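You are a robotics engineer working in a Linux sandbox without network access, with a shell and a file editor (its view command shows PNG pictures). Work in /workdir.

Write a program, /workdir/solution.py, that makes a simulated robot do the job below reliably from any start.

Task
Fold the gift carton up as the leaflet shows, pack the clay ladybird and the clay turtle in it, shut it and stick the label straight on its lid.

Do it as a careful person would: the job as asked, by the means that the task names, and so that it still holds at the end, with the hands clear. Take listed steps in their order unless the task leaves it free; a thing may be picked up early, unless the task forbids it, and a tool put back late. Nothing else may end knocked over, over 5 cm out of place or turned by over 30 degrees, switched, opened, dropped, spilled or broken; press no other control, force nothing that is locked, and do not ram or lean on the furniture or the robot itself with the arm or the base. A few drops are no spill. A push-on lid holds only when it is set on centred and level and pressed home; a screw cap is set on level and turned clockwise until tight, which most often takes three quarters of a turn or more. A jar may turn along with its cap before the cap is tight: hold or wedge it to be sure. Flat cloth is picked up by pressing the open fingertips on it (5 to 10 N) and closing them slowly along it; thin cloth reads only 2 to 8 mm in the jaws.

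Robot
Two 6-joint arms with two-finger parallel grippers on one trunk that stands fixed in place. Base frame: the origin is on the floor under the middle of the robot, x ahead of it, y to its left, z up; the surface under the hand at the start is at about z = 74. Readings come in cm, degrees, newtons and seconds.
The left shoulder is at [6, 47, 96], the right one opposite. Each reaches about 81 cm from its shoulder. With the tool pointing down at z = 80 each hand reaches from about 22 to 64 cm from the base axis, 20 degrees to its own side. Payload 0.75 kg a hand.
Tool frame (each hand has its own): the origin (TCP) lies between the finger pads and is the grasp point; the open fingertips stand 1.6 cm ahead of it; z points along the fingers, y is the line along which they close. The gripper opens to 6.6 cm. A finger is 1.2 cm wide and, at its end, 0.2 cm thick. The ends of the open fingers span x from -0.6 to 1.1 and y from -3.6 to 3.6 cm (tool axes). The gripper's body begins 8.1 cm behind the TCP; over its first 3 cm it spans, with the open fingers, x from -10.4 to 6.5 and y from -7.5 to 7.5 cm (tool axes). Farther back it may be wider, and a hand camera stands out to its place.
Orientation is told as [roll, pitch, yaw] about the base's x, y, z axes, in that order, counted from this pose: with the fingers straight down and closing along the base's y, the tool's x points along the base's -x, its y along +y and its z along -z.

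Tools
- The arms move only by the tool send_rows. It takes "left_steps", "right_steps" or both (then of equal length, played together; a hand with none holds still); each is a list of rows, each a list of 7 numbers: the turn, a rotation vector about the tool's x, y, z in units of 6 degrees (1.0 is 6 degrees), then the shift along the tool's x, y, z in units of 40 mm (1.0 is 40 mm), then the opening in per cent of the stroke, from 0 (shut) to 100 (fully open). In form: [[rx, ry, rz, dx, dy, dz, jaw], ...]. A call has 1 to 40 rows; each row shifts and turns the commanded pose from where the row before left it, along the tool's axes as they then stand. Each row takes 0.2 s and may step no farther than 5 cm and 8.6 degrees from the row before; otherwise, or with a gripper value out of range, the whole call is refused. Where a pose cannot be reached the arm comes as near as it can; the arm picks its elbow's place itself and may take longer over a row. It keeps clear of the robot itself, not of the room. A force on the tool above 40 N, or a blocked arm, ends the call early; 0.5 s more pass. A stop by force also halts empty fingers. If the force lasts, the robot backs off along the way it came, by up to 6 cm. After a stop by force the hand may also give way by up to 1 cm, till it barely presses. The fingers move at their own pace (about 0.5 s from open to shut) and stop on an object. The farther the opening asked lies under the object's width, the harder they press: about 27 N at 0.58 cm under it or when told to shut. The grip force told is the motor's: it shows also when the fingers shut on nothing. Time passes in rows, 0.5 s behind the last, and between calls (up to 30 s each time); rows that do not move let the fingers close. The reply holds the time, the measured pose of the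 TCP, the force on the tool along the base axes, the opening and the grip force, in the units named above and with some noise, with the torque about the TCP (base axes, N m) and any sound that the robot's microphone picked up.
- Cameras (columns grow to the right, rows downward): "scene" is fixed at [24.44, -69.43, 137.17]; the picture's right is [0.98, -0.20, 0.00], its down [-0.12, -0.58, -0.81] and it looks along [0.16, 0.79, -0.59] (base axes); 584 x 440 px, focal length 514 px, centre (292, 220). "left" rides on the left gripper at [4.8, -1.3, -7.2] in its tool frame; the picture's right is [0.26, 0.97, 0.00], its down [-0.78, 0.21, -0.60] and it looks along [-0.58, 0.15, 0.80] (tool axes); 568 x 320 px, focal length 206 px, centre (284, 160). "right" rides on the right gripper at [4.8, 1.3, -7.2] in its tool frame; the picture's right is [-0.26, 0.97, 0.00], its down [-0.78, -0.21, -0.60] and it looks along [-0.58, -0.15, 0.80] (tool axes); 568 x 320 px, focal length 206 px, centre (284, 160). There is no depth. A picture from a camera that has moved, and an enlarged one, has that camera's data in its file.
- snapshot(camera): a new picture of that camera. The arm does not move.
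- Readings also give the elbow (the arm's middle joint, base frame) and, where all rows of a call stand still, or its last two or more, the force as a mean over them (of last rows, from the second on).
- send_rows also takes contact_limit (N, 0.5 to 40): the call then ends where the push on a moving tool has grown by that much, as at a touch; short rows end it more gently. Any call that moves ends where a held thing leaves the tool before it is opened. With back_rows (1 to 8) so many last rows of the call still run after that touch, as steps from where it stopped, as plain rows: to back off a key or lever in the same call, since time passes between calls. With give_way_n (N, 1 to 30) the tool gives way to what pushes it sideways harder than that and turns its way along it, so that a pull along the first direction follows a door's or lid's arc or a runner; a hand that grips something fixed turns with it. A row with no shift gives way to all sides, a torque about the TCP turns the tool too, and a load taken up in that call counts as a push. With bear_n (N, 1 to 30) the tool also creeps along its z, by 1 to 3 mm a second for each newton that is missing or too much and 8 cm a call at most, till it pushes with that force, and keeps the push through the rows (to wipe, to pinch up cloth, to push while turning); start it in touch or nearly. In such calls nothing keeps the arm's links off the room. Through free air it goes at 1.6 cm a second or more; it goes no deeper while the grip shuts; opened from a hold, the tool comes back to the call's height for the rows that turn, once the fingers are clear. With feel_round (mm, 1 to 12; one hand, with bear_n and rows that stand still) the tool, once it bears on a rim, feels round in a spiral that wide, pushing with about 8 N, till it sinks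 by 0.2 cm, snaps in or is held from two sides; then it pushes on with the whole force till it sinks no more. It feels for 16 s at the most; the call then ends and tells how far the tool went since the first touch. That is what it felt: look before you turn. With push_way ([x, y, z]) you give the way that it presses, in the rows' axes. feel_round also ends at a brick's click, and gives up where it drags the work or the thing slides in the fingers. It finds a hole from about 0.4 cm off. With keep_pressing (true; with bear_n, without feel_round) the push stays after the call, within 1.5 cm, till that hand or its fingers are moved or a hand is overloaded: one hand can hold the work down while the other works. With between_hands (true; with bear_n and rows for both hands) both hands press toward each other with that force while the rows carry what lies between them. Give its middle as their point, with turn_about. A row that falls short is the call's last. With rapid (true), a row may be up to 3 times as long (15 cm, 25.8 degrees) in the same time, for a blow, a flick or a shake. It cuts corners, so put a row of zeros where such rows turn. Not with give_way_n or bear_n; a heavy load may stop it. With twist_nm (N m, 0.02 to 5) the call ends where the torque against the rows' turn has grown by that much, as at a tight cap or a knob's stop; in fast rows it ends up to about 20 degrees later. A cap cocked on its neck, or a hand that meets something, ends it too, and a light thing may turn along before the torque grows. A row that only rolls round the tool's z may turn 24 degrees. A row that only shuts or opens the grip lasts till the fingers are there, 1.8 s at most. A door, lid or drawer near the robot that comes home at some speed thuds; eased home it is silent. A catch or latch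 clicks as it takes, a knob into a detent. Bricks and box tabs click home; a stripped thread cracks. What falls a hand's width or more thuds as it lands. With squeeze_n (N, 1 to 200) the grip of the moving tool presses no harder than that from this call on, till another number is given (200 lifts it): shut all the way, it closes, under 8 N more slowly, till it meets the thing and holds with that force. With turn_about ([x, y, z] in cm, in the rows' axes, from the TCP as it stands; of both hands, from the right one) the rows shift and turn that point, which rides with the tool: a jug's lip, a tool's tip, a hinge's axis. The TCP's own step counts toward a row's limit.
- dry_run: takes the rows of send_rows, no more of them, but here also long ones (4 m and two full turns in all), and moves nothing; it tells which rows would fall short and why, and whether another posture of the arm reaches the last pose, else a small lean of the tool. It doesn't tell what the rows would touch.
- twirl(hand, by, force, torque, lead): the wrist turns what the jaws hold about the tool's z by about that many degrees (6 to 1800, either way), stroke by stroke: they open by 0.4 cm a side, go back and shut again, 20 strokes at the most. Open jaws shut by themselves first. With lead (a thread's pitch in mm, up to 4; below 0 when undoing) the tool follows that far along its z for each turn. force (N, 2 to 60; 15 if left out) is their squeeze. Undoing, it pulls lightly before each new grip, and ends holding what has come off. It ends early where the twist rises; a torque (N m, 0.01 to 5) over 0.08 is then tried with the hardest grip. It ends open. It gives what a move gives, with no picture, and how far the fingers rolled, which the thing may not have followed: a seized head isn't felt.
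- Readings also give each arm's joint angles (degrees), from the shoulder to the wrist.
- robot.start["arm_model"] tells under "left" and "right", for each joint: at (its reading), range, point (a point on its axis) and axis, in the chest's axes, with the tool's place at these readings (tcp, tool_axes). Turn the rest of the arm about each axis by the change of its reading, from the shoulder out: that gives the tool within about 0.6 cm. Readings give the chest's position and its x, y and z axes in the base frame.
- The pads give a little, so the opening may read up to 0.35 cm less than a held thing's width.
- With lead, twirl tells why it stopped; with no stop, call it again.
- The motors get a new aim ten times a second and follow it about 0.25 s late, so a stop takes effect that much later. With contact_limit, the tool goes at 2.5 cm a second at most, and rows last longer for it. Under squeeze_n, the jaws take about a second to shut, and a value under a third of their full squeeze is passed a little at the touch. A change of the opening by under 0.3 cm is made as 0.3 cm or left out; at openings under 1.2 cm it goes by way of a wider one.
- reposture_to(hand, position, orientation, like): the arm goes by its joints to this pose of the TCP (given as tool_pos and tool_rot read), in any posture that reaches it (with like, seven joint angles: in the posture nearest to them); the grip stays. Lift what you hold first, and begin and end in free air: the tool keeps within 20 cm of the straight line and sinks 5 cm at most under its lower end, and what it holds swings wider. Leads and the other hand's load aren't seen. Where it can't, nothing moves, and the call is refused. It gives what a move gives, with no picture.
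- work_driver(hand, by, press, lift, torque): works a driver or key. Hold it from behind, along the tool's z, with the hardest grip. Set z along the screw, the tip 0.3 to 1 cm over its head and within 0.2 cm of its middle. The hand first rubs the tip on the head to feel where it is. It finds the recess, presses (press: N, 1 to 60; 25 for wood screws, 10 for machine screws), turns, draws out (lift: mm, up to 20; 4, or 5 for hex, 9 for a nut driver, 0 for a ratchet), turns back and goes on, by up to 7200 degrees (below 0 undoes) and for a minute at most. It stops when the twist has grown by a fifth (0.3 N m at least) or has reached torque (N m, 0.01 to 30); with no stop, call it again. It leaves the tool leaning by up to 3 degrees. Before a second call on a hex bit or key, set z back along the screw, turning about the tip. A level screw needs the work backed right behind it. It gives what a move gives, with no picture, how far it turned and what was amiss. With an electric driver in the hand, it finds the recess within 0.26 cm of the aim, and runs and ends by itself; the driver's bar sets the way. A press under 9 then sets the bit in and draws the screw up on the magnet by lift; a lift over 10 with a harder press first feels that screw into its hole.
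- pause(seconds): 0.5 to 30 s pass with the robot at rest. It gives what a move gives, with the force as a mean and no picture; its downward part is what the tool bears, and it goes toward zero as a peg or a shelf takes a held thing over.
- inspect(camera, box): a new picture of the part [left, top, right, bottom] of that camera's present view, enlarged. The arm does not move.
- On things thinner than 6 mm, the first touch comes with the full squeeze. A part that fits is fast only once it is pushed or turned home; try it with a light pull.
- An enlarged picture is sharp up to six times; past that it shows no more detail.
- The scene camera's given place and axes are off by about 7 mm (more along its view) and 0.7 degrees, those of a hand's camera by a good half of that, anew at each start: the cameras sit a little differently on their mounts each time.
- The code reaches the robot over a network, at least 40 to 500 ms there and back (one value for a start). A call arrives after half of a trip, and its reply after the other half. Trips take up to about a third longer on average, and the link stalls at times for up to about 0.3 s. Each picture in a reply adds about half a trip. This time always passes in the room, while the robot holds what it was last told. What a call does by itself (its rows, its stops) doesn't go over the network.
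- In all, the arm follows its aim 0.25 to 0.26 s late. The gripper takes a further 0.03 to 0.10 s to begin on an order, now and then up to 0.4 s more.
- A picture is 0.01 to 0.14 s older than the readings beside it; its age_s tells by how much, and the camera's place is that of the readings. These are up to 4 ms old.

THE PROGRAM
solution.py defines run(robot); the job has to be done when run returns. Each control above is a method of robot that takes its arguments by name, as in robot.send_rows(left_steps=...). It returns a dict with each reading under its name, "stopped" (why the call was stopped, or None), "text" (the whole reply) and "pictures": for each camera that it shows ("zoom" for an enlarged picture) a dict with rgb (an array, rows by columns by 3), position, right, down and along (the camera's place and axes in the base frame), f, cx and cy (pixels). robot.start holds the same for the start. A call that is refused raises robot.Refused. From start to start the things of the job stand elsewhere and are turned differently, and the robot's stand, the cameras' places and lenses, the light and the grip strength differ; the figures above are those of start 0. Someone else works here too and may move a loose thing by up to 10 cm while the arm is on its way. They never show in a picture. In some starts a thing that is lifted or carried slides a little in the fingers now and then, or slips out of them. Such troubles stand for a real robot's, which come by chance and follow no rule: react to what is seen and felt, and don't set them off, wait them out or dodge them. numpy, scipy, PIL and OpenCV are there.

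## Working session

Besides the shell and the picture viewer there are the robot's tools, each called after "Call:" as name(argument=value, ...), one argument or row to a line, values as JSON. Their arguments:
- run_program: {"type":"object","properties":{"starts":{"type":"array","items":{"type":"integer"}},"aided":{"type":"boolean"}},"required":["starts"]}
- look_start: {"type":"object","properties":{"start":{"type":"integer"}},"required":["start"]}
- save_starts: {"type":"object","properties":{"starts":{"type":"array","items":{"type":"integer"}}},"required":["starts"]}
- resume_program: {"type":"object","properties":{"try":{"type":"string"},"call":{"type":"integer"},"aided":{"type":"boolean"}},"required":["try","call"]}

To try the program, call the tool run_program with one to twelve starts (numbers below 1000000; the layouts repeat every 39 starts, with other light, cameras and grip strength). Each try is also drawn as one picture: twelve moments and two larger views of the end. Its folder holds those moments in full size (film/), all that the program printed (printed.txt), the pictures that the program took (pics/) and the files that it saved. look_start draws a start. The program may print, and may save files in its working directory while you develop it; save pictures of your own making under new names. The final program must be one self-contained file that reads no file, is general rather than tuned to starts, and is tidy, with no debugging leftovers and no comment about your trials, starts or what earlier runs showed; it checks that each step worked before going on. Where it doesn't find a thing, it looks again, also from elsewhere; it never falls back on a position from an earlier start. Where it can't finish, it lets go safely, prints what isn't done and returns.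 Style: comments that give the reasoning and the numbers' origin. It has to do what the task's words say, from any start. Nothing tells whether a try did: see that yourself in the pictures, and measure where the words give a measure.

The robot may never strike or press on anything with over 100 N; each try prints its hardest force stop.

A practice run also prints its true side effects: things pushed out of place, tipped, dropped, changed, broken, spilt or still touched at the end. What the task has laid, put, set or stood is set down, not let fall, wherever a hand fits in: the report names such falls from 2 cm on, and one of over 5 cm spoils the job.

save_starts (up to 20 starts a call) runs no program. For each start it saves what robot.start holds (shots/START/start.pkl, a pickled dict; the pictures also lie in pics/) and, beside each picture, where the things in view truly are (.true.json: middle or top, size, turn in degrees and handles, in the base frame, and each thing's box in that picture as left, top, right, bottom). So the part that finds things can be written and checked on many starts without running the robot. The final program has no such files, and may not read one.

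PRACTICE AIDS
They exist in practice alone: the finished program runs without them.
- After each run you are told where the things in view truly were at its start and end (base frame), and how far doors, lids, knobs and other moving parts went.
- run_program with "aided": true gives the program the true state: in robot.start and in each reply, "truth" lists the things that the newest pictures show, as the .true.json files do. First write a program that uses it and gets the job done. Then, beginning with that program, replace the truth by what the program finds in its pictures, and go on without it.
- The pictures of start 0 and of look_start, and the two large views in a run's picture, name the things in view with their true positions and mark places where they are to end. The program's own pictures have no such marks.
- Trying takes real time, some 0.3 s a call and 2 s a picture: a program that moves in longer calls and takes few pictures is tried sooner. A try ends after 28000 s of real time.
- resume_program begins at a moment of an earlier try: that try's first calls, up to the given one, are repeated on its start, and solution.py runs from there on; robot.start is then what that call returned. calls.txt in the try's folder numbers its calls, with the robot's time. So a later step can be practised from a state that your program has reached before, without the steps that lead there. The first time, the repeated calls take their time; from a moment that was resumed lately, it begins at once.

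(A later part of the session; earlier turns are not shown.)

```bash
cd /workdir/src; cat core.py
```

```text
import re
from contextlib import suppress
from functools import partial

import cv2
import numpy as np
from scipy import ndimage
from scipy.optimize import least_squares
from scipy.spatial.transform import Rotation

# Lengths are in cm and angles in degrees throughout.
HANDS = ("left", "right")
SIDE = {"left": 1.0, "right": -1.0}
OTHER = {"left": "right", "right": "left"}


class Failed(Exception):
    """A step did not work and there is no safe way to go on with it."""


class Upset(Exception):
    """A move was stopped or a thing left the fingers; the step is worth another try after a fresh look."""


def vec(*numbers):
    return np.array(numbers, float)


def unit(v):
    return v / np.linalg.norm(v)


def cos(angle):
    return np.cos(np.radians(angle))


def sin(angle):
    return np.sin(np.radians(angle))


def atan2(y, x):
    return np.degrees(np.arctan2(y, x))


def acos(value):
    return np.degrees(np.arccos(np.clip(value, -1, 1)))


def rot_x(a):
    return np.array([[1, 0, 0], [0, cos(a), -sin(a)], [0, sin(a), cos(a)]])


def rot_y(a):
    return np.array([[cos(a), 0, sin(a)], [0, 1, 0], [-sin(a), 0, cos(a)]])


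def rot_z(a):
    return np.array([[cos(a), -sin(a), 0], [sin(a), cos(a), 0], [0, 0, 1]])


def rot_vec(v):
    return Rotation.from_rotvec(v, degrees=True).as_matrix()


def turn_of(R):
    return Rotation.from_matrix(R).as_rotvec(degrees=True)


UP = vec(0, 0, 1)

# ---------------------------------------------------------------------------------------------
# The arms
# ---------------------------------------------------------------------------------------------

FINGERS_DOWN = np.diag([-1.0, 1.0, -1.0])
# Link lengths as robot.start["arm_model"] gives them.
UPPER_ARM = vec(5.955, 0, 30.0)
FOREARM = 30.0
WRIST_TO_TCP = 19.97
# The middle of the fingers' 1 cm wide end in the tool frame. All poses below are poses of this point.
TIP = vec(0.3, 0, 1.6)
# The joints' ranges, less what their commands may lead by.
LOWEST, HIGHEST = vec(-170, -100, 15, -168, -102, -170), vec(170, 68.5, 174, 168, 123, 170)
STROKE = 6.6
ROW_TIME = 0.2
# How far each joint stays behind its command through friction, as its readings show in free air; at shoulder
# and elbow it grows with each cm of the lever that the arm's weight has, and so does their sag.
DEAD_BAND = vec(0.11, 0.14, 0.20, 0.18, 0.18, 0.20)
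DEAD_BAND_PER_CM = vec(0, 0.017, 0.007, 0, 0, 0)
SAG_PER_CM = vec(0, 0.028, 0.014, 0, 0, 0)
# The joints' stiffness in N m per radian. The waist and the rolling joints are by far the softest, so a plain
# command into a thing makes the fingers skid sideways; a push is therefore worked out joint by joint.
STIFFNESS = vec(43, 265, 227, 10, 37, 10)


def aim(heading, lean, roll=0.0):
    """Fingers leaning from straight down towards a heading; at roll 0 the jaws close level."""
    return rot_z(heading) @ rot_y(-lean) @ rot_z(roll) @ FINGERS_DOWN


class Pose:
    """Where the fingertips are, how the tool is turned, how far the jaws are open, and the push (N) they give."""

    def __init__(self, p, R, gap=0.0, push=(0, 0, 0)):
        self.p, self.R, self.gap, self.push = np.array(p, float), R, gap, np.array(push, float)

    def shifted(self, by):
        return Pose(self.p + by, self.R, self.gap)

    def opened(self, gap):
        return Pose(self.p, self.R, gap)

    def towards(self, other, part):
        return Pose(self.p + part * (other.p - self.p), self.R @ rot_vec(part * turn_of(self.R.T @ other.R)),
                    self.gap + part * (other.gap - self.gap), self.push + part * (other.push - self.push))

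    def least_rows_to(self, other):
        """A row may go 5 cm and 8.6 degrees."""
        return 1 + int(max(np.linalg.norm(other.p - self.p) / 4.8, np.linalg.norm(turn_of(self.R.T @ other.R)) / 8.4))

    def rows_to(self, other, speed):
        """Rows for an even pace; a sideways newton winds the command up by about 1 cm and 2 degrees. The jaws are
        a row or two out of step with the arm, so they go slowly, or a single fingertip would leave its line."""
        push = np.linalg.norm((other.push - self.push) * vec(1, 1, 0.25))
        return int(np.ceil(max(np.linalg.norm(other.p - self.p) / (speed * ROW_TIME),
                               (np.linalg.norm(turn_of(self.R.T @ other.R)) + 2.5 * push) / 6.0,
                               abs(other.gap - self.gap) / 0.5, 1) - 0.05))


class Arm:
    """One arm: its kinematics, the errors of its readings, and the command that it was last given."""

    def __init__(self, name, start):
        self.name = name
        self.shoulder = vec(*start["chest position"]) + vec(*start["arm_model"][name]["point"][1])
        p, R = self.tcp_read(start)
        camera = Camera(start["pictures"][name])
        self.mount = R.T @ (camera.p - p), R.T @ camera.R
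        # Joint zeros (6), shift and turn of the camera's mount (6), shift and turn of the shoulder (6).
        self.errors = np.zeros(18)
        self.command = Pose(p, R, STROKE)
        self.joints = self.joints_read(start)
        self.gap = STROKE
        self.push = np.zeros(3)
        self.sense = np.zeros(6)
        # For each joint: how much of the usual friction and sag it has, and a steady miss; and their covariance.
        self.habits = np.tile(vec(1, 1, 0), (6, 1))
        self.doubts = np.tile(np.diag(vec(0.25, 0.3, 0.12) ** 2), (6, 1, 1))
        self.lead = np.zeros(6)
        self.rest = None  # while the hand carries a thing: a pose in which that stands on the board
        self.balance = np.ones(3, np.float32)  # undoes the camera's colour cast

    def tcp_read(self, reply):
        turn = Rotation.from_euler("xyz", reply[self.name + "_tool_rot"], degrees=True).as_matrix()
        return vec(*reply[self.name + "_tool_pos"]), turn @ FINGERS_DOWN

    def joints_read(self, reply):
        """Taken from the pose, which is read more finely than the joints are."""
        return self.inverse(*self.tcp_read(reply), reply[self.name + "_joint angles"][5] < 0)

    def forward(self, q):
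        upper = rot_z(q[0]) @ rot_y(q[1])
        fore = upper @ rot_y(q[2])
        R = fore @ rot_z(q[3]) @ rot_y(q[4]) @ rot_z(q[5])
        return self.shoulder + upper @ UPPER_ARM + FOREARM * fore[:, 2] + WRIST_TO_TCP * R[:, 2], R

    def wind_up(self, q, push):
        """How far each joint must be commanded past its place for the fingertips to give this push."""
        upper = rot_z(q[0]) @ rot_y(q[1])
        fore = upper @ rot_y(q[2])
        elbow = self.shoulder + upper @ UPPER_ARM
        wrist = elbow + FOREARM * fore[:, 2]
        p, R = self.forward(q)
        axes = np.array([UP, upper[:, 1], upper[:, 1], fore[:, 2], (fore @ rot_z(q[3]))[:, 1], R[:, 2]])
        levers = (p + R @ TIP - np.array([self.shoulder, self.shoulder, elbow, wrist, wrist, wrist])) / 100
        return np.degrees(np.cross(axes, levers) @ push / STIFFNESS)

    def inverse(self, p, R, cocked):
        """The elbow-up posture. The wrist bends down as at the start, or is cocked up for a hand that lies flat."""
        wrist = p - WRIST_TO_TCP * R[:, 2] - self.shoulder
        far, upper, crank = np.linalg.norm(wrist), np.linalg.norm(UPPER_ARM), atan2(UPPER_ARM[0], UPPER_ARM[2])
        waist = atan2(wrist[1], wrist[0])
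        shoulder = acos(wrist[2] / far) - acos((upper ** 2 + far ** 2 - FOREARM ** 2) / (2 * upper * far)) - crank
        elbow = acos((far ** 2 - upper ** 2 - FOREARM ** 2) / (2 * upper * FOREARM)) + crank
        M = (rot_z(waist) @ rot_y(shoulder + elbow)).T @ R
        s = -1 if cocked else 1
        # A roll just past half a turn is counted on the side from which each hand comes to it in this job.
        seam = 180 - 15 * SIDE[self.name]
        roll = (atan2(s * M[2, 1], -s * M[2, 0]) + seam) % 360 - seam
        return vec(waist, shoulder, elbow, atan2(s * M[1, 2], s * M[0, 2]), s * acos(M[2, 2]), roll)

    def tcp_true(self, q, errors=None):
        e = self.errors if errors is None else errors
        p, R = self.forward(q + e[:6])
        tilt = rot_vec(e[15:])
        return self.shoulder + tilt @ (p - self.shoulder) + e[12:15], tilt @ R

    def pose_at(self, q, gap, push=(0, 0, 0)):
        p, R = self.tcp_true(q)
        return Pose(p + R @ TIP, R, gap, push)

    def joints_for(self, pose, cocked=None):
        """The joint readings at which the fingertips truly have this pose; the wrist stays as it is unless told."""
        cocked = self.joints[4] < 0 if cocked is None else cocked
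        tilt = rot_vec(self.errors[15:])
        p = self.shoulder + tilt.T @ (pose.p - pose.R @ TIP - self.errors[12:15] - self.shoulder)
        return self.inverse(p, tilt.T @ pose.R, cocked) - self.errors[:6]

    def joints_of_picture(self, camera):
        R = camera.R @ self.mount[1].T
        return self.inverse(camera.p - R @ self.mount[0], R, self.joints[4] < 0)

    def camera_at(self, q, errors=None):
        e = self.errors if errors is None else errors
        p, R = self.tcp_true(q, e)
        return p + R @ (self.mount[0] + e[6:9]), R @ rot_vec(e[9:12]) @ self.mount[1]

    def heading_to(self, p):
        return atan2(p[1] - self.shoulder[1], p[0] - self.shoulder[0])

    def reaches(self, pose, cocked=None):
        """Within the joints' ranges, and clear of the stretched elbow and the straight wrist."""
        q = self.joints_for(pose, cocked)
        return np.all((LOWEST < q) & (q < HIGHEST)) and q[2] > 25 and abs(q[4]) > 10

    def parked(self, end):
        """Joints with the arm drawn up and the wrist nearly straight, its rolls half way to those of the end."""
        rolls = (self.joints + end) / 2
        return vec(-30 * SIDE[self.name], -10, 115, rolls[3], 14 * np.sign(self.joints[4]), rolls[5])

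    @property
    def goal(self):
        return self.pose_at(self.joints, self.gap, self.push)

    def lag_terms(self):
        """For each joint, what friction, sag and a steady miss would each ask to be added to its command."""
        q = self.joints
        fore, hand = FOREARM * sin(q[1] + q[2]), WRIST_TO_TCP * (rot_z(-q[0]) @ self.forward(q)[1])[0, 2]
        levers = vec(0, (rot_y(q[1]) @ UPPER_ARM)[0] + 0.7 * fore + 0.2 * hand, fore + 0.3 * hand, 0, 0, 0)
        return np.c_[(DEAD_BAND + DEAD_BAND_PER_CM * abs(levers)) * self.sense, -SAG_PER_CM * levers, np.ones(6)]

    def forget_place(self):
        """The steady miss belongs to a posture; after a long way it is as unknown as at first."""
        self.habits[:, 2] = self.doubts[:, 2, :] = self.doubts[:, :, 2] = 0
        self.doubts += np.diag(vec(0.04, 0.03, 0.15) ** 2)

    def learn(self, reply):
        """At rest in free air: a Kalman step on the habits, where a joint's rest scatters by 0.12 degrees."""
        misses = np.clip(self.joints - self.joints_read(reply), -1.5, 1.5)
        for terms, needed, habit, doubt in zip(self.lag_terms(), self.lead + misses, self.habits, self.doubts):
            gain = doubt @ terms / (terms @ doubt @ terms + 0.12 ** 2)
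            habit += gain * (needed - terms @ habit)
            doubt -= 0.8 * np.outer(gain, terms @ doubt)
        return misses

    def command_for(self, q, gap, push):
        """Takes the next goal. Each joint is led by its dead band in the sense that it moves, and held up."""
        q = np.clip(q, LOWEST, HIGHEST)
        self.sense = np.clip(self.sense + (q - self.joints) / 0.08, -1, 1)
        self.joints, self.gap, self.push = q, gap, push
        self.lead = (self.lag_terms() * self.habits).sum(1)
        return Pose(*self.forward(np.clip(q + self.lead + self.wind_up(q, push), LOWEST - 1, HIGHEST + 1)), gap)

    def row_to(self, command):
        last, self.command = self.command, command
        row = [*(turn_of(last.R.T @ command.R) / 6), *(last.R.T @ (command.p - last.p) / 4),
               np.clip(100 * command.gap / STROKE, 0, 100)]
        return [float(number) for number in row]

    def stay(self, reply):
        """Gives up the goal and takes the place where the arm is instead."""
        self.joints, self.sense, self.push = self.joints_read(reply), np.zeros(6), np.zeros(3)


class Hands:
    """Moves both arms in true coordinates and takes pictures whose camera places are corrected."""

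    def __init__(self, robot):
        self.robot = robot
        self.reply = robot.start
        self.arms = {name: Arm(name, robot.start) for name in HANDS}
        self.clicks = 0

    def pin_commands(self):
        """Rows count from the last command, which is only roughly known at the start and after a stop."""
        for hand, arm in self.arms.items():
            held_up = arm.joints_read(self.reply) + (arm.lag_terms() * arm.habits)[:, 1:].sum(1)
            try:
                self.reposture(hand, held_up)
            except self.robot.Refused:
                arm.command = Pose(*arm.forward(held_up), arm.gap)

    def call(self, control, **arguments):
        reply = getattr(self.robot, control)(**arguments)
        if "left_tool_pos" in reply:
            self.reply = reply
        self.clicks += reply["text"].count("click")
        return reply

    def goal(self, hand):
        return self.arms[hand].goal

    def pose(self, hand):
        arm = self.arms[hand]
        return arm.pose_at(arm.joints_read(self.reply), self.reply[hand + "_finger_gap"])

    def lag(self, hand):
        """How far the fingertips are held off their goal: the arm is soft, so this is our sense of touch."""
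        return self.pose(hand).p - self.goal(hand).p

    def play(self, ways, hold=0, **options):
        """Plays lists of (joints, gap, push) for the hands together; a hand with no list keeps its goal."""
        count = max(len(way) for way in ways.values()) + hold
        ways = {hand: ways.get(hand, [(arm.joints, arm.gap, arm.push)]) for hand, arm in self.arms.items()}
        done, restarts = 0, 0
        while done < count:
            rows, marks = {hand: [] for hand in HANDS}, []
            while done < count and len(marks) < 34:
                commands = {hand: self.arms[hand].command_for(*way[min(done, len(way) - 1)])
                            for hand, way in ways.items()}
                parts = max(self.arms[hand].command.least_rows_to(commands[hand]) for hand in HANDS)
                for left in range(parts, 0, -1):
                    marks.append(done)
                    for hand, arm in self.arms.items():
                        rows[hand].append(arm.row_to(arm.command.towards(commands[hand], 1 / left)))
                done += 1
            reply = self.call("send_rows", left_steps=rows["left"], right_steps=rows["right"], **options)
            stop = reply["stopped"] or ("out of reach" if "out of reach" in reply["text"] else "")
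            if not stop:
                continue
            self.pin_commands()
            # Card that slides between the closing jaws, as it should in a pinch, is also told as lost.
            lost = re.search(r"row (\d+) \((left|right) hand\): the held thing left", reply["text"])
            if lost and not self.arms[lost[2]].rest and restarts < 4:
                done, restarts = marks[min(int(lost[1]), len(marks)) - 1], restarts + 1
                continue
            for arm in self.arms.values():
                arm.stay(reply)
            raise Upset(stop)

    def move(self, paths, speed=8.0, **options):
        """Straight lines through the poses {hand: pose or list}; the hands pass their n-th poses together."""
        paths = {hand: path if isinstance(path, list) else [path] for hand, path in paths.items()}
        here = {hand: self.goal(hand) for hand in paths}
        ways = {hand: [] for hand in paths}
        for index in range(max(len(path) for path in paths.values())):
            there = {hand: path[min(index, len(path) - 1)] for hand, path in paths.items()}
            count = max(here[hand].rows_to(there[hand], speed) for hand in paths)
            for hand in paths:
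                between = [here[hand].towards(there[hand], (k + 1) / count) for k in range(count)]
                ways[hand] += [(self.arms[hand].joints_for(pose), pose.gap, pose.push) for pose in between]
            here = there
        self.play(ways, **options)

    def jaws(self, hand, gap, squeeze=200):
        """Opens or shuts one hand on the spot; returns the opening that it came to."""
        arm = self.arms[hand]
        arm.gap = arm.command.gap = gap
        self.call("send_rows", squeeze_n=squeeze, **{hand + "_steps": [arm.row_to(arm.command)] * 2})
        return self.reply[hand + "_finger_gap"]

    def turn_joints(self, ends, gaps, speed=20.0, **options):
        count = 1.0
        for hand, end in ends.items():
            arm = self.arms[hand]
            marks = [arm.forward(arm.joints + part * (end - arm.joints)) for part in np.linspace(0, 1, 13)]
            for (p, R), (next_p, next_R) in zip(marks, marks[1:]):
                count = max(count, 12 * np.linalg.norm(next_p - p) / (speed * ROW_TIME),
                            12 * np.linalg.norm(turn_of(R.T @ next_R)) / 6.2)
        parts = np.linspace(0, 1, int(np.ceil(count)) + 1)[1:]
        ways = {}
        for hand, end in ends.items():
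            q, gap = self.arms[hand].joints, self.arms[hand].gap
            ways[hand] = [(q + part * (end - q), gap + part * (gaps[hand] - gap), np.zeros(3)) for part in parts]
        self.play(ways, **options)

    def swing(self, poses, speed=20.0, cocked=()):
        """Through free air by the joints, so that a wrist never turns the short way into its end stop."""
        ends = {hand: self.arms[hand].joints_for(pose, hand in cocked) for hand, pose in poses.items()}
        gaps = {hand: pose.gap for hand, pose in poses.items()}
        # Rows cannot take a wrist through its straight posture; that is done high up, by a short reposture.
        flips = {hand: self.arms[hand].parked(end) for hand, end in ends.items()
                 if end[4] * self.arms[hand].joints[4] < 0}
        if flips:
            self.turn_joints(flips, gaps, speed)
        for hand, q in flips.items():
            self.arms[hand].joints = q * vec(1, 1, 1, 1, -1, 1)
            self.reposture(hand, self.arms[hand].joints)
        self.turn_joints(ends, gaps, speed, hold=3)
        for hand in poses:
            self.arms[hand].forget_place()
            self.arms[hand].learn(self.reply)

    def reposture(self, hand, q):
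        arm = self.arms[hand]
        p, R = arm.forward(q)
        mirror = -SIDE[hand]  # the left arm reads its waist and rolls the other way round
        like = [mirror * q[0], q[1], 0.0, q[2], mirror * q[3], q[4], mirror * q[5]]
        self.call("reposture_to", hand=hand, position=p.tolist(), like=[float(angle) for angle in like],
                  orientation=Rotation.from_matrix(R @ FINGERS_DOWN).as_euler("xyz", degrees=True).tolist())
        arm.command = Pose(p, R, arm.gap)

    def settle(self, poses, within=0.2):
        """A move in free air, then a nudge for each joint that misses, till the fingertips are on their goal."""
        self.move(poses, hold=2)
        for _ in range(3):
            off = [hand for hand in poses if np.linalg.norm(self.lag(hand)) > within]
            if not off:
                return
            for hand in off:
                arm = self.arms[hand]
                misses = arm.learn(self.reply)
                arm.sense = np.where(abs(misses) > 0.08, np.sign(misses), arm.sense)
            self.move({hand: self.goal(hand) for hand in off}, hold=1)

    def look(self, name, box=None):
        if box is None:
            camera = Camera(self.call("snapshot", camera=name)["pictures"][name])
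        else:
            camera = Camera(self.call("inspect", camera=name, box=[int(b) for b in box])["pictures"]["zoom"])
        if name in self.arms:
            arm = self.arms[name]
            camera.joints = arm.joints_of_picture(camera)
            camera.p, camera.R = arm.camera_at(camera.joints)
            camera.rgb = camera.rgb * arm.balance
            camera.hidden = camera.mask(finger_hulls(self.pose(name)))
        return camera
```

```bash
cd /workdir/src; cat fold.py
```

```text
# ---------------------------------------------------------------------------------------------
# Leaflet, step 2: front and back wall
#
# A crease springs back by about 22 degrees and a good quarter of the fold. So each is folded far
# past the angle at which it is to stand.
# ---------------------------------------------------------------------------------------------

WALLS = ["front", "back"]


def wall_grip(carton, wall, gap=0.0, out=0.0):
    """The right hand takes the back wall and the left the front wall, from the side and clear of the flaps."""
    s, slant, high, camera = (-1, 36, 4.3, 1) if wall == "back" else (1, 34, 4.6, -1)
    flat = PANELS[wall].out
    up = carton.place(wall)[0] @ flat
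    back = cos(slant) * vec(0, s, 0) + sin(slant) * up
    return carton.frame.pose(carton.spot(wall, flat[0] * (4.9 + high), s * 6.5) + out * back, tool(back, camera * up), gap)


def floor_holder(bench, z=0.4, push=(0, 0, 0)):
    """The left hand's shut fingertips on the floor, turned to keep its body off the stand and the rising lid."""
    frame, arm = bench.carton.frame, bench.hands.arms["left"]
    middle = frame.point((1.5, 1, 0))
    lean = np.interp(np.linalg.norm((middle - arm.shoulder)[:2]), (40, 62), (8, 28))
    return frame.pose((1.5, 1, z), aim(arm.heading_to(middle), lean, 35), 0, push)


def at_ear_edge(carton, angle, push=0.0, out=0.0, lift=0.0, x=7.8):
    """The right hand's lower fingertip at the cut edge of the right back ear, pushing along the ear and lifting it."""
    point = carton.folded({"right back ear": angle}).spot("right back ear", x, -12.6 - out, 0.03)
    return finger(carton.frame, point, aim(72, 60, 90), STROKE, -UP, rot_x(-angle) @ vec(0, push, lift))


def get_under_ear(bench):
    """Flat card offers no grip, but a fingertip that pushes on its cut edge with 7 N can lift it by friction.
    Once the ear keeps 5 degrees of that, the next push goes in underneath."""
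    hands, edge = bench.hands, partial(at_ear_edge, bench.carton)

    def is_past(goal):
        return (hands.pose("right").p - goal.p) @ bench.carton.frame.R[:, 1] > 1.2

    for _ in range(4):
        hands.move({"right": [edge(0, out=0.6), edge(0, lift=-1), edge(0, 7, lift=-2)],
                    "left": [hands.goal("left")] * 2 + [floor_holder(bench, push=(0, -3, -24))]}, speed=2)
        if is_past(edge(0)):
            return
        boost = 0.0
        for angle in (14, 28, 42, 44, 44):
            goal = edge(angle, 7, lift=min(angle / 10, 2))
            hands.move({"right": Pose(goal.p + boost * UP, goal.R, goal.gap, goal.push)}, speed=2, hold=1)
            behind = goal.p[2] - hands.pose("right").p[2]
            if is_past(goal) or angle > 40 and behind < 0.2:
                break
            boost += 0.7 * behind
        hands.move({"right": [edge(35, 2), edge(30, out=0.8), edge(10, out=0.8)],
                    "left": floor_holder(bench, push=-24 * UP)}, speed=3)
    raise Upset("the finger did not get under the ear")


def pry_up_back_wall(bench):
    """Under its bent ear the right hand's lower finger wedges the wall up, and rolls into a grip on it."""
    hands, carton = bench.hands, bench.carton.folded({"back": 0})
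    frame, edge, holder = carton.frame, partial(at_ear_edge, carton), partial(floor_holder, bench)
    raised = carton.folded({"back": 62, "right back ear": 0})
    flat = aim(72, 62, 90)
    roll = turn_of(flat.T @ frame.R.T @ wall_grip(raised, "back").R)

    def wedge(angle):
        late = np.interp(angle, (20, 62), (0, 1))
        point = carton.folded({"back": angle}).spot("back", 9.8 - 0.6 * late, -7.3 + 0.8 * late, 0.05 - 0.003 * angle)
        lift, push = 0.2 * min(angle, 20), 8 * max(0, 1 - angle / 20)
        return finger(frame, point, flat @ rot_vec(np.interp(angle, (15, 62), (0, 1)) * roll), STROKE,
                      (sin(angle), 0, -cos(angle)), (-lift * sin(angle), push, lift * cos(angle)))

    hands.swing({"right": edge(0, out=1).shifted(8 * UP), "left": holder(5)}, cocked=["right"])
    bench.glance("right")
    bench.carton = carton
    hands.settle({"right": edge(0, out=1).shifted(1.5 * UP), "left": holder(1.5)}, within=0.15)
    hands.move({"left": [holder(), holder(push=-24 * UP)]}, speed=3)
    get_under_ear(bench)
    hands.move({"right": [wedge(0).shifted(frame.R @ vec(-0.3, -1.6, 0)), wedge(0)],
                "left": [hands.goal("left"), holder(push=(0, -4, -24))]}, speed=3)
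    for angles in ((5, 10, 15, 20), (30, 40, 50, 62)):
        hands.move({"right": [wedge(angle) for angle in angles], "left": holder(push=-24 * UP)}, speed=3)
    hands.move({"right": wall_grip(raised, "back")}, speed=2, hold=2)
    require(hands.pose("right").gap > ONE_CARD, "the jaws missed the back wall")
    bench.carton = raised
    hands.move({"left": [holder(), holder(8), holder(10).shifted(vec(-2, 6, 0))]})


def take_back_wall(bench):
    """A wall that already stands part way is simply taken from the side."""
    hands, grip = bench.hands, partial(wall_grip, bench.carton, "back")
    hands.swing({"right": grip(STROKE, 7).shifted(8 * UP)}, cocked=["right"])
    hands.move({"right": [grip(STROKE, 4).shifted(2 * UP), grip(STROKE)]}, speed=5)
    hands.move({"right": grip()}, speed=2, hold=2)
    require(hands.pose("right").gap > ONE_CARD, "the jaws missed the back wall")


def overfold_walls(bench):
    """In the air, each hand rolls its wall to the crease's stop (135 degrees; the grips give by 15 more)."""
    hands, start, place = bench.hands, bench.carton, bench.place
    front = max(start.angles["front"] - 5, 0)

    def stage(back, front, tilt, lift, yaw, x=39.0, y=place.y):
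        """39 cm out, the hands' bodies clear the robot's stand. The lid hangs back a little."""
        return Carton(Frame(x, y, yaw, tilt, lift), {"back": back, "front": front, "lid": -3})

    hands.swing({"left": place.pose((0, 20, 25), aim(-70, 35), STROKE)})
    hands.arms["right"].rest = wall_grip(stage(62, 0, 0, 0, 0, place.x), "back")
    # First out from under the stand's overhang, then up, and round so that the front wall faces the left hand.
    clear = start.frame.yaw, max(start.frame.x, 33), start.frame.y
    now = [34, front, 8, 12, -18, 39, min(place.y, 10.5)]
    stages = stage(start.angles["back"], 0, 0, 1, *clear), stage(40, 0, -15, 5, *clear), stage(34, 0, 0, 11, *clear), stage(*now)
    hands.move({"right": [wall_grip(carton, "back") for carton in stages]}, speed=4, hold=2)
    require(hands.pose("right").gap > ONE_CARD, "the blank slipped out")
    hands.swing({"left": wall_grip(stage(*now), "front", STROKE, 8)}, cocked=["left"])
    hands.move({"left": wall_grip(stage(*now), "front", STROKE)}, speed=5)
    require(hands.jaws("left", 0) > ONE_CARD, "the jaws missed the front wall")
    hands.arms["left"].rest = wall_grip(stage(0, 70, 0, 0, 0, place.x), "front")

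    def both_to(*goals):
        stages = []
        for goal in goals:
            goal = [*goal, *now[len(goal):]]
            stages += [stage(*numbers) for numbers in np.linspace(now, goal, 7)[1:]]
            now[:] = goal
        hands.move({"left": [wall_grip(carton, "front") for carton in stages],
                    "right": [wall_grip(carton, "back") for carton in stages]}, speed=4)
        require(min(hands.pose(hand).gap for hand in HANDS) > ONE_CARD, "a wall slipped out")

    # The card takes its set over some seconds.
    both_to((34, 80, 0, 12, -13), (34, 150, -4, 12, -5))
    hands.call("pause", seconds=10)
    both_to((34, 75, -4, 12, -5), (90, 72, 15, 9, 0), (150, 68, 55, 7, 0, 39, place.y))
    hands.call("pause", seconds=10)
    both_to((82, 84, 0, 6, 0), (78, 82, 0, 5, 0, place.x, place.y), (78, 82, 0, 0))
    bench.carton = stage(*now)
    for arm in hands.arms.values():
        arm.rest = None
    bench.back_off()


def fold_walls(bench):
    carton = bench.survey(WALLS)
    x, y, yaw = carton.frame.numbers[:3]
    if not (27 < x < 41 and -7 < y < 17 and abs(yaw) < 8):
        drag(bench, 0.4, bench.place)
    if carton.angles["back"] < 25:
        pry_up_back_wall(bench)
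    else:
        take_back_wall(bench)
    overfold_walls(bench)
    angles = bench.survey(WALLS).angles
    require(min(angles[wall] for wall in WALLS) > 62, "a wall does not stand")


# ---------------------------------------------------------------------------------------------
# Step 3: the ears
# ---------------------------------------------------------------------------------------------

def fold_ear(bench, hand, wall):
    """One finger sweeps the ear round; the other comes behind the wall, and they pinch the two nearly flat."""
    hands, carton = bench.hands, bench.carton
    s, d, ear = SIDE[hand], PANELS[wall].out[0], f"{hand} {wall} ear"

    def at(angle, gap=0.0, off=-0.2, out=0.0):
        point = carton.folded({ear: angle}).spot(ear, d * 7.2, s * 11, off) + out * vec(0, 0.55 * s, 0.9)
        # Rolled at first, so that the tip and not the finger's flank meets the leaning ear, and turned off the stand.
        roll, turn = np.interp(angle, (30, 90), (25, 0)), np.interp(angle, (0, 55), (10 * (d < 0), 0))
        return finger(carton.frame, point, aim(-(90 + turn) * s, 55, d * s * roll), gap, (-d, 0, 0))

    def pinch(gap, y):
        return finger(carton.frame, carton.spot(wall, d * 7.2, s * y, -0.15), aim(-90 * s, 55), gap, (d, 0, 0))

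    hands.swing({hand: at(0, off=-2.3, out=5).shifted(3 * UP)}, cocked=[hand])
    hands.settle({hand: at(0, off=-2.3, out=3)})
    hands.move({hand: [at(0, off=-2.3), at(30, off=-0.5), at(55, 0.5, 0), at(75, 3, 0), at(90, 5.5)]}, speed=5)
    hands.move({hand: [at(110, 5.5), at(130, 5), pinch(2.8, 5.8), pinch(0.9, 5.6)]}, speed=3.5)
    bench.fold({ear: 98 if crease_flat(bench, hand) else 20})
    hands.move({hand: [at(130, 5), at(100, 5.5, -0.4), at(95, 5.5, -0.4, 6)]}, speed=6)


def crease_flat(bench, hand):
    """Pinches a fold for some seconds; tells whether the jaws had both of its sides."""
    doubled = bench.hands.jaws(hand, 0, squeeze=15) > 0.42
    bench.hands.call("pause", seconds=3)
    return doubled


def fold_ears(bench, hand):
    def is_in(wall):
        return bench.carton.angles[f"{hand} {wall} ear"] > 90

    bench.survey(WALLS)
    if astray(bench):
        drag(bench, 0.4, bench.place, WALLS)
    bench.press_floor(OTHER[hand], 0, 1.5 * SIDE[hand])
    bench.glance(hand)
    for wall in 2 * WALLS:
        if not is_in(wall):
            fold_ear(bench, hand, wall)
    bench.back_off()
    require(all(map(is_in, WALLS)), "an ear is not in")


# ---------------------------------------------------------------------------------------------
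# Steps 4 and 5: the side walls
#
# A side's rim only gets over the ears, and its tab into the slot, while front and back wall stand
# within 7 degrees of upright; by themselves they lean more. The first side's pinch holds them so.
# ---------------------------------------------------------------------------------------------

def ear_grip(carton, wall, gap=0.0, out=0.0, push=0.0):
    """The left hand on a folded ear: pushing that down sets its wall upright. The lean clears the lid."""
    x, y, lean = (7.6, 10.9, carton.angles["back"] - 53) if wall == "back" else (-9.0, 10.9, 116 - carton.angles["front"])
    return carton.frame.pose(carton.spot(f"left {wall} ear", x, y) + out * UP,
                             tool((-sin(lean), 0, cos(lean)), (-1, 0, 0)), gap, -push * UP)


def flap(carton, hand, angle, curl):
    """The side flap raised and curled over; of its two upper creases the rim's gives first."""
    rim = min(max(curl - 10, curl / 2), 82)
    return carton.folded({hand + " outer": angle, hand + " rim": rim, hand + " inner": curl - rim})


def under_flap(carton, hand, angle, curl, lean, r, off):
    s = SIDE[hand]
    return finger(carton.frame, flap(carton, hand, angle, curl).spot(hand + " inner", -2.4, s * r, off),
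                  rot_y(angle / 8 - 12) @ aim(-82 * s, lean, 90 * s), 4, (0, s, 0))


def raise_flap(bench, hand):
    """With a finger under it, the flap goes up to 85 degrees; it then stays at about 37."""
    up = (30, 15, 50, 18.6, -0.3), (60, 15, 48, 18.4, -0.2), (85, 15, 46, 18.4, -0.2)
    away = (60, 0, 45, 18.4, -0.2), (40, 0, 48, 18.8, -0.5), (40, 0, 48, 23, -0.5), (45, 0, 45, 25, 0)
    bench.hands.move({hand: [under_flap(bench.carton, hand, *numbers) for numbers in up]}, speed=5)
    bench.hands.move({hand: [under_flap(bench.carton, hand, *numbers) for numbers in away]})
    bench.fold({hand + " outer": 37})


def steep(hand, lean):
    return rot_y(-13) @ aim(-90 * SIDE[hand], lean, -90 * SIDE[hand])


def side_clamp(carton, hand, gap=0.0, z=1.7, push=0.0, lean=2.0):
    """Low on the double wall: pinched higher up, the tab digs into the floor short of its slot."""
    R = steep(hand, lean)
    return carton.frame.pose(vec(-0.5, 7.97 * SIDE[hand], 1.7) + (1.7 - z) * R[:, 2], R, gap, -push * UP)


def roll_side(bench, hand):
    """One finger pushes the flap up and rolls it over the ears, the other backs the wall; they end in a pinch."""
    hands, carton, s = bench.hands, bench.carton, SIDE[hand]

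    def at(angle, curl, r, gap, lean, off=-0.25):
        return finger(carton.frame, flap(carton, hand, angle, curl).spot(hand + " inner", -0.8, s * r, off),
                      steep(hand, lean), gap, (0, -s, 0))

    def pinch(gap, z, lean):
        return finger(carton.frame, (-0.5, s * 8.55, z), steep(hand, lean), gap, (0, s, 0))

    if carton.angles[hand + " rim"] < 20:
        way = [at(40, 0, 24, 0, 18, 0), at(35, 0, 22.5, 0, 18, -2), at(37, 0, 20, 0, 18, -2), at(50, 10, 19.3, 0, 18, -1.2),
               at(70, 14, 19, 0, 18, -0.5), at(92, 20, 19, 0, 18), at(92, 45, 19, 2, 18), at(90, 70, 19, 5, 15),
               at(90, 90, 19.2, 6.3, 12)]
    else:  # a flap that has sprung open is still curled, and only needs setting upright
        way = [pinch(STROKE, z, 28).shifted(carton.frame.R @ vec(0, s * out, 0))
               for z, out in ((11, 5.5), (3.5, 5), (3.3, 3.5), (4.5, 0))]
    hands.swing({hand: way[0]})
    hands.move({hand: way[1:]}, speed=5)
    bench.fold({hand + " outer": 50, hand + " rim": 37, hand + " inner": 65})
    hands.move({hand: [pinch(5.2, 4, 10), pinch(4.5, 2.9, 8), pinch(3.2, 2, 4), pinch(2.4, 1.1, 2), pinch(1.5, 1.2, 5)]}, speed=4)
    require(0.6 < hands.jaws(hand, 0) < 1.4, f"the {hand} side did not roll over")


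def side_is_latched(bench, hand):
    bench.done.add(hand + " side")
    bench.fold(dict.fromkeys(WALLS + [f"{hand} {part}" for part in ("outer", "rim", "inner", "front ear", "back ear")], 90))


def press_rim(bench, hand):
    def on(z, push=0.0):
        s = SIDE[hand]
        return bench.carton.frame.pose((-1.5, 7.8 * s, z), rot_y(-13) @ aim(-90 * s, 4, -65 * s), 0, -push * UP)

    bench.hands.settle({hand: on(8.5)}, within=0.15)
    bench.hands.move({hand: [on(6.4), on(6.3, 20), on(6.3, 20), on(6.3, 20), on(6.4), on(9)]}, speed=3)


def latch_side(bench, hand, clicks):
    """The eased jaws draw the inner wall down till its tab catches; a press on the rim clicks it home."""
    hands, carton = bench.hands, bench.carton
    hands.move({hand: side_clamp(carton, hand, z=1.5)})
    hands.jaws(hand, 0, squeeze=3)
    hands.move({hand: side_clamp(carton, hand, z=0.6)}, speed=2)
    hands.jaws(hand, 2)
    hands.move({hand: side_clamp(carton, hand, 2, z=8.6)})
    for _ in range(2):
        press_rim(bench, hand)
        if hands.clicks > clicks:
            side_is_latched(bench, hand)
            return True
    return False


def pinch_right_side(bench):
    """Rolls the right side over, and leaves the right hand pinching it with both walls upright."""
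    hands, carton = bench.hands, bench.carton
    flat = carton.angles["right outer"] < 25
    hands.swing({"left": ear_grip(carton, "back", STROKE, 7)})
    bench.glance("left")
    bench.take_hold("left", partial(ear_grip, carton, "back"))
    tipped = carton.moved(*carton.frame.numbers[:3], 16).folded({"left back ear": 85, "back": 70})
    # The push adds 3 degrees; past 90, the flap would rub on the lid and fold at the wrong crease.
    carton = bench.fold({"left back ear": 85, "back": 84})
    held = [ear_grip(carton, "back"), ear_grip(carton, "back", push=12)]
    if flat:
        # Tipping the carton back lifts the flap's front edge, and a finger goes under it.
        hands.swing({"right": under_flap(carton, "right", 0, 0, 52, 22.5, 6)})
        hands.move({"left": ear_grip(tipped, "back"), "right": under_flap(carton, "right", 0, 0, 52, 22.5, 0.5)}, speed=4)
        hands.move({"right": under_flap(carton, "right", 0, 0, 52, 19, 0.5)}, speed=4)
        hands.move({"left": held, "right": under_flap(carton, "right", 10, 10, 52, 18.8, -1)}, speed=4)
        raise_flap(bench, "right")
    else:
        hands.move({"left": held}, speed=4)
    roll_side(bench, "right")
    hands.move({"right": side_clamp(carton, "right", push=6)})
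    hands.move({"left": [held[0], ear_grip(carton, "back", 3), ear_grip(carton, "back", 3, 5)]})
    # In an eased pinch the front ear can slide while the back ear, which only its crease pulls at, stays.
    bench.take_hold("left", partial(ear_grip, carton, "front"))
    hands.move({"right": side_clamp(carton, "right")})
    hands.jaws("right", 0, squeeze=7)
    carton = bench.fold({"left front ear": 98, "front": 91})
    hands.move({"left": [ear_grip(carton, "front"), ear_grip(carton, "front", push=12)]}, speed=3)
    hands.jaws("right", 0)
    hands.move({"right": side_clamp(carton, "right", push=6),
                "left": [ear_grip(carton, "front"), ear_grip(carton, "front", 3), ear_grip(carton, "front", 3, 6)]})


def close_left_side(bench):
    """While the right hand holds the carton by its right side."""
    hands, carton = bench.hands, bench.carton
    if carton.angles["left outer"] < 25:
        lifted = carton.moved(*carton.frame.numbers[:3], 0, 4.5)
        hands.swing({"left": under_flap(carton, "left", 0, 0, 52, 23, 7)})
        hands.move({"right": side_clamp(lifted, "right", lean=4), "left": under_flap(carton, "left", 0, 0, 52, 23, 2.2)}, speed=5)
        hands.move({"left": under_flap(carton, "left", 0, 0, 52, 19, 2.2)}, speed=4)
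        hands.move({"right": [side_clamp(carton, "right"), side_clamp(carton, "right", push=10)],
                    "left": under_flap(carton, "left", 15, 10, 52, 18.8, -1)}, speed=4)
        require(hands.pose("right").gap > 0.5, "the carton slipped out")
        raise_flap(bench, "left")
    for _ in range(2):
        clicks = hands.clicks
        roll_side(bench, "left")
        if latch_side(bench, "left", clicks):
            return
    raise Upset("the left side's tab did not click home")


def fold_sides(bench):
    hands = bench.hands
    is_open = {hand: hand + " side" not in bench.done for hand in HANDS}
    loose = WALLS * all(is_open.values()) + [hand + " outer" for hand in HANDS if is_open[hand]]
    carton = bench.survey(loose)
    if astray(bench):
        carton = drag(bench, 0.4, bench.place, loose)
    clicks = hands.clicks
    if all(is_open.values()):
        pinch_right_side(bench)
    elif any(is_open.values()):
        holder = "left" if is_open["right"] else "right"
        hands.swing({holder: side_clamp(carton, holder, 3, 11)})
        bench.take_hold(holder, lambda gap, out: side_clamp(carton, holder, gap, 1.7 + 1.3 * out), 0.5)
        hands.move({holder: side_clamp(carton, holder, push=10)})
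        if is_open["right"]:
            roll_side(bench, "right")
    if hands.clicks > clicks:
        side_is_latched(bench, "right")
    if is_open["left"]:
        close_left_side(bench)
    if is_open["right"]:
        # Of all clicks since the start of this step, one is the left side's if that was open.
        require(latch_side(bench, "right", clicks + is_open["left"]), "the right side's tab did not click home")
    if all(is_open.values()):
        press_rim(bench, "left")  # the side that latched first goes all the way down only now
    bench.back_off()
    outers = [hand + " outer" for hand in HANDS]
    if min(bench.survey(outers + ["lid"]).angles[outer] for outer in outers) < 72:
        raise Failed("a side wall came open again")
    bench.fold(dict.fromkeys(outers, 90))
```

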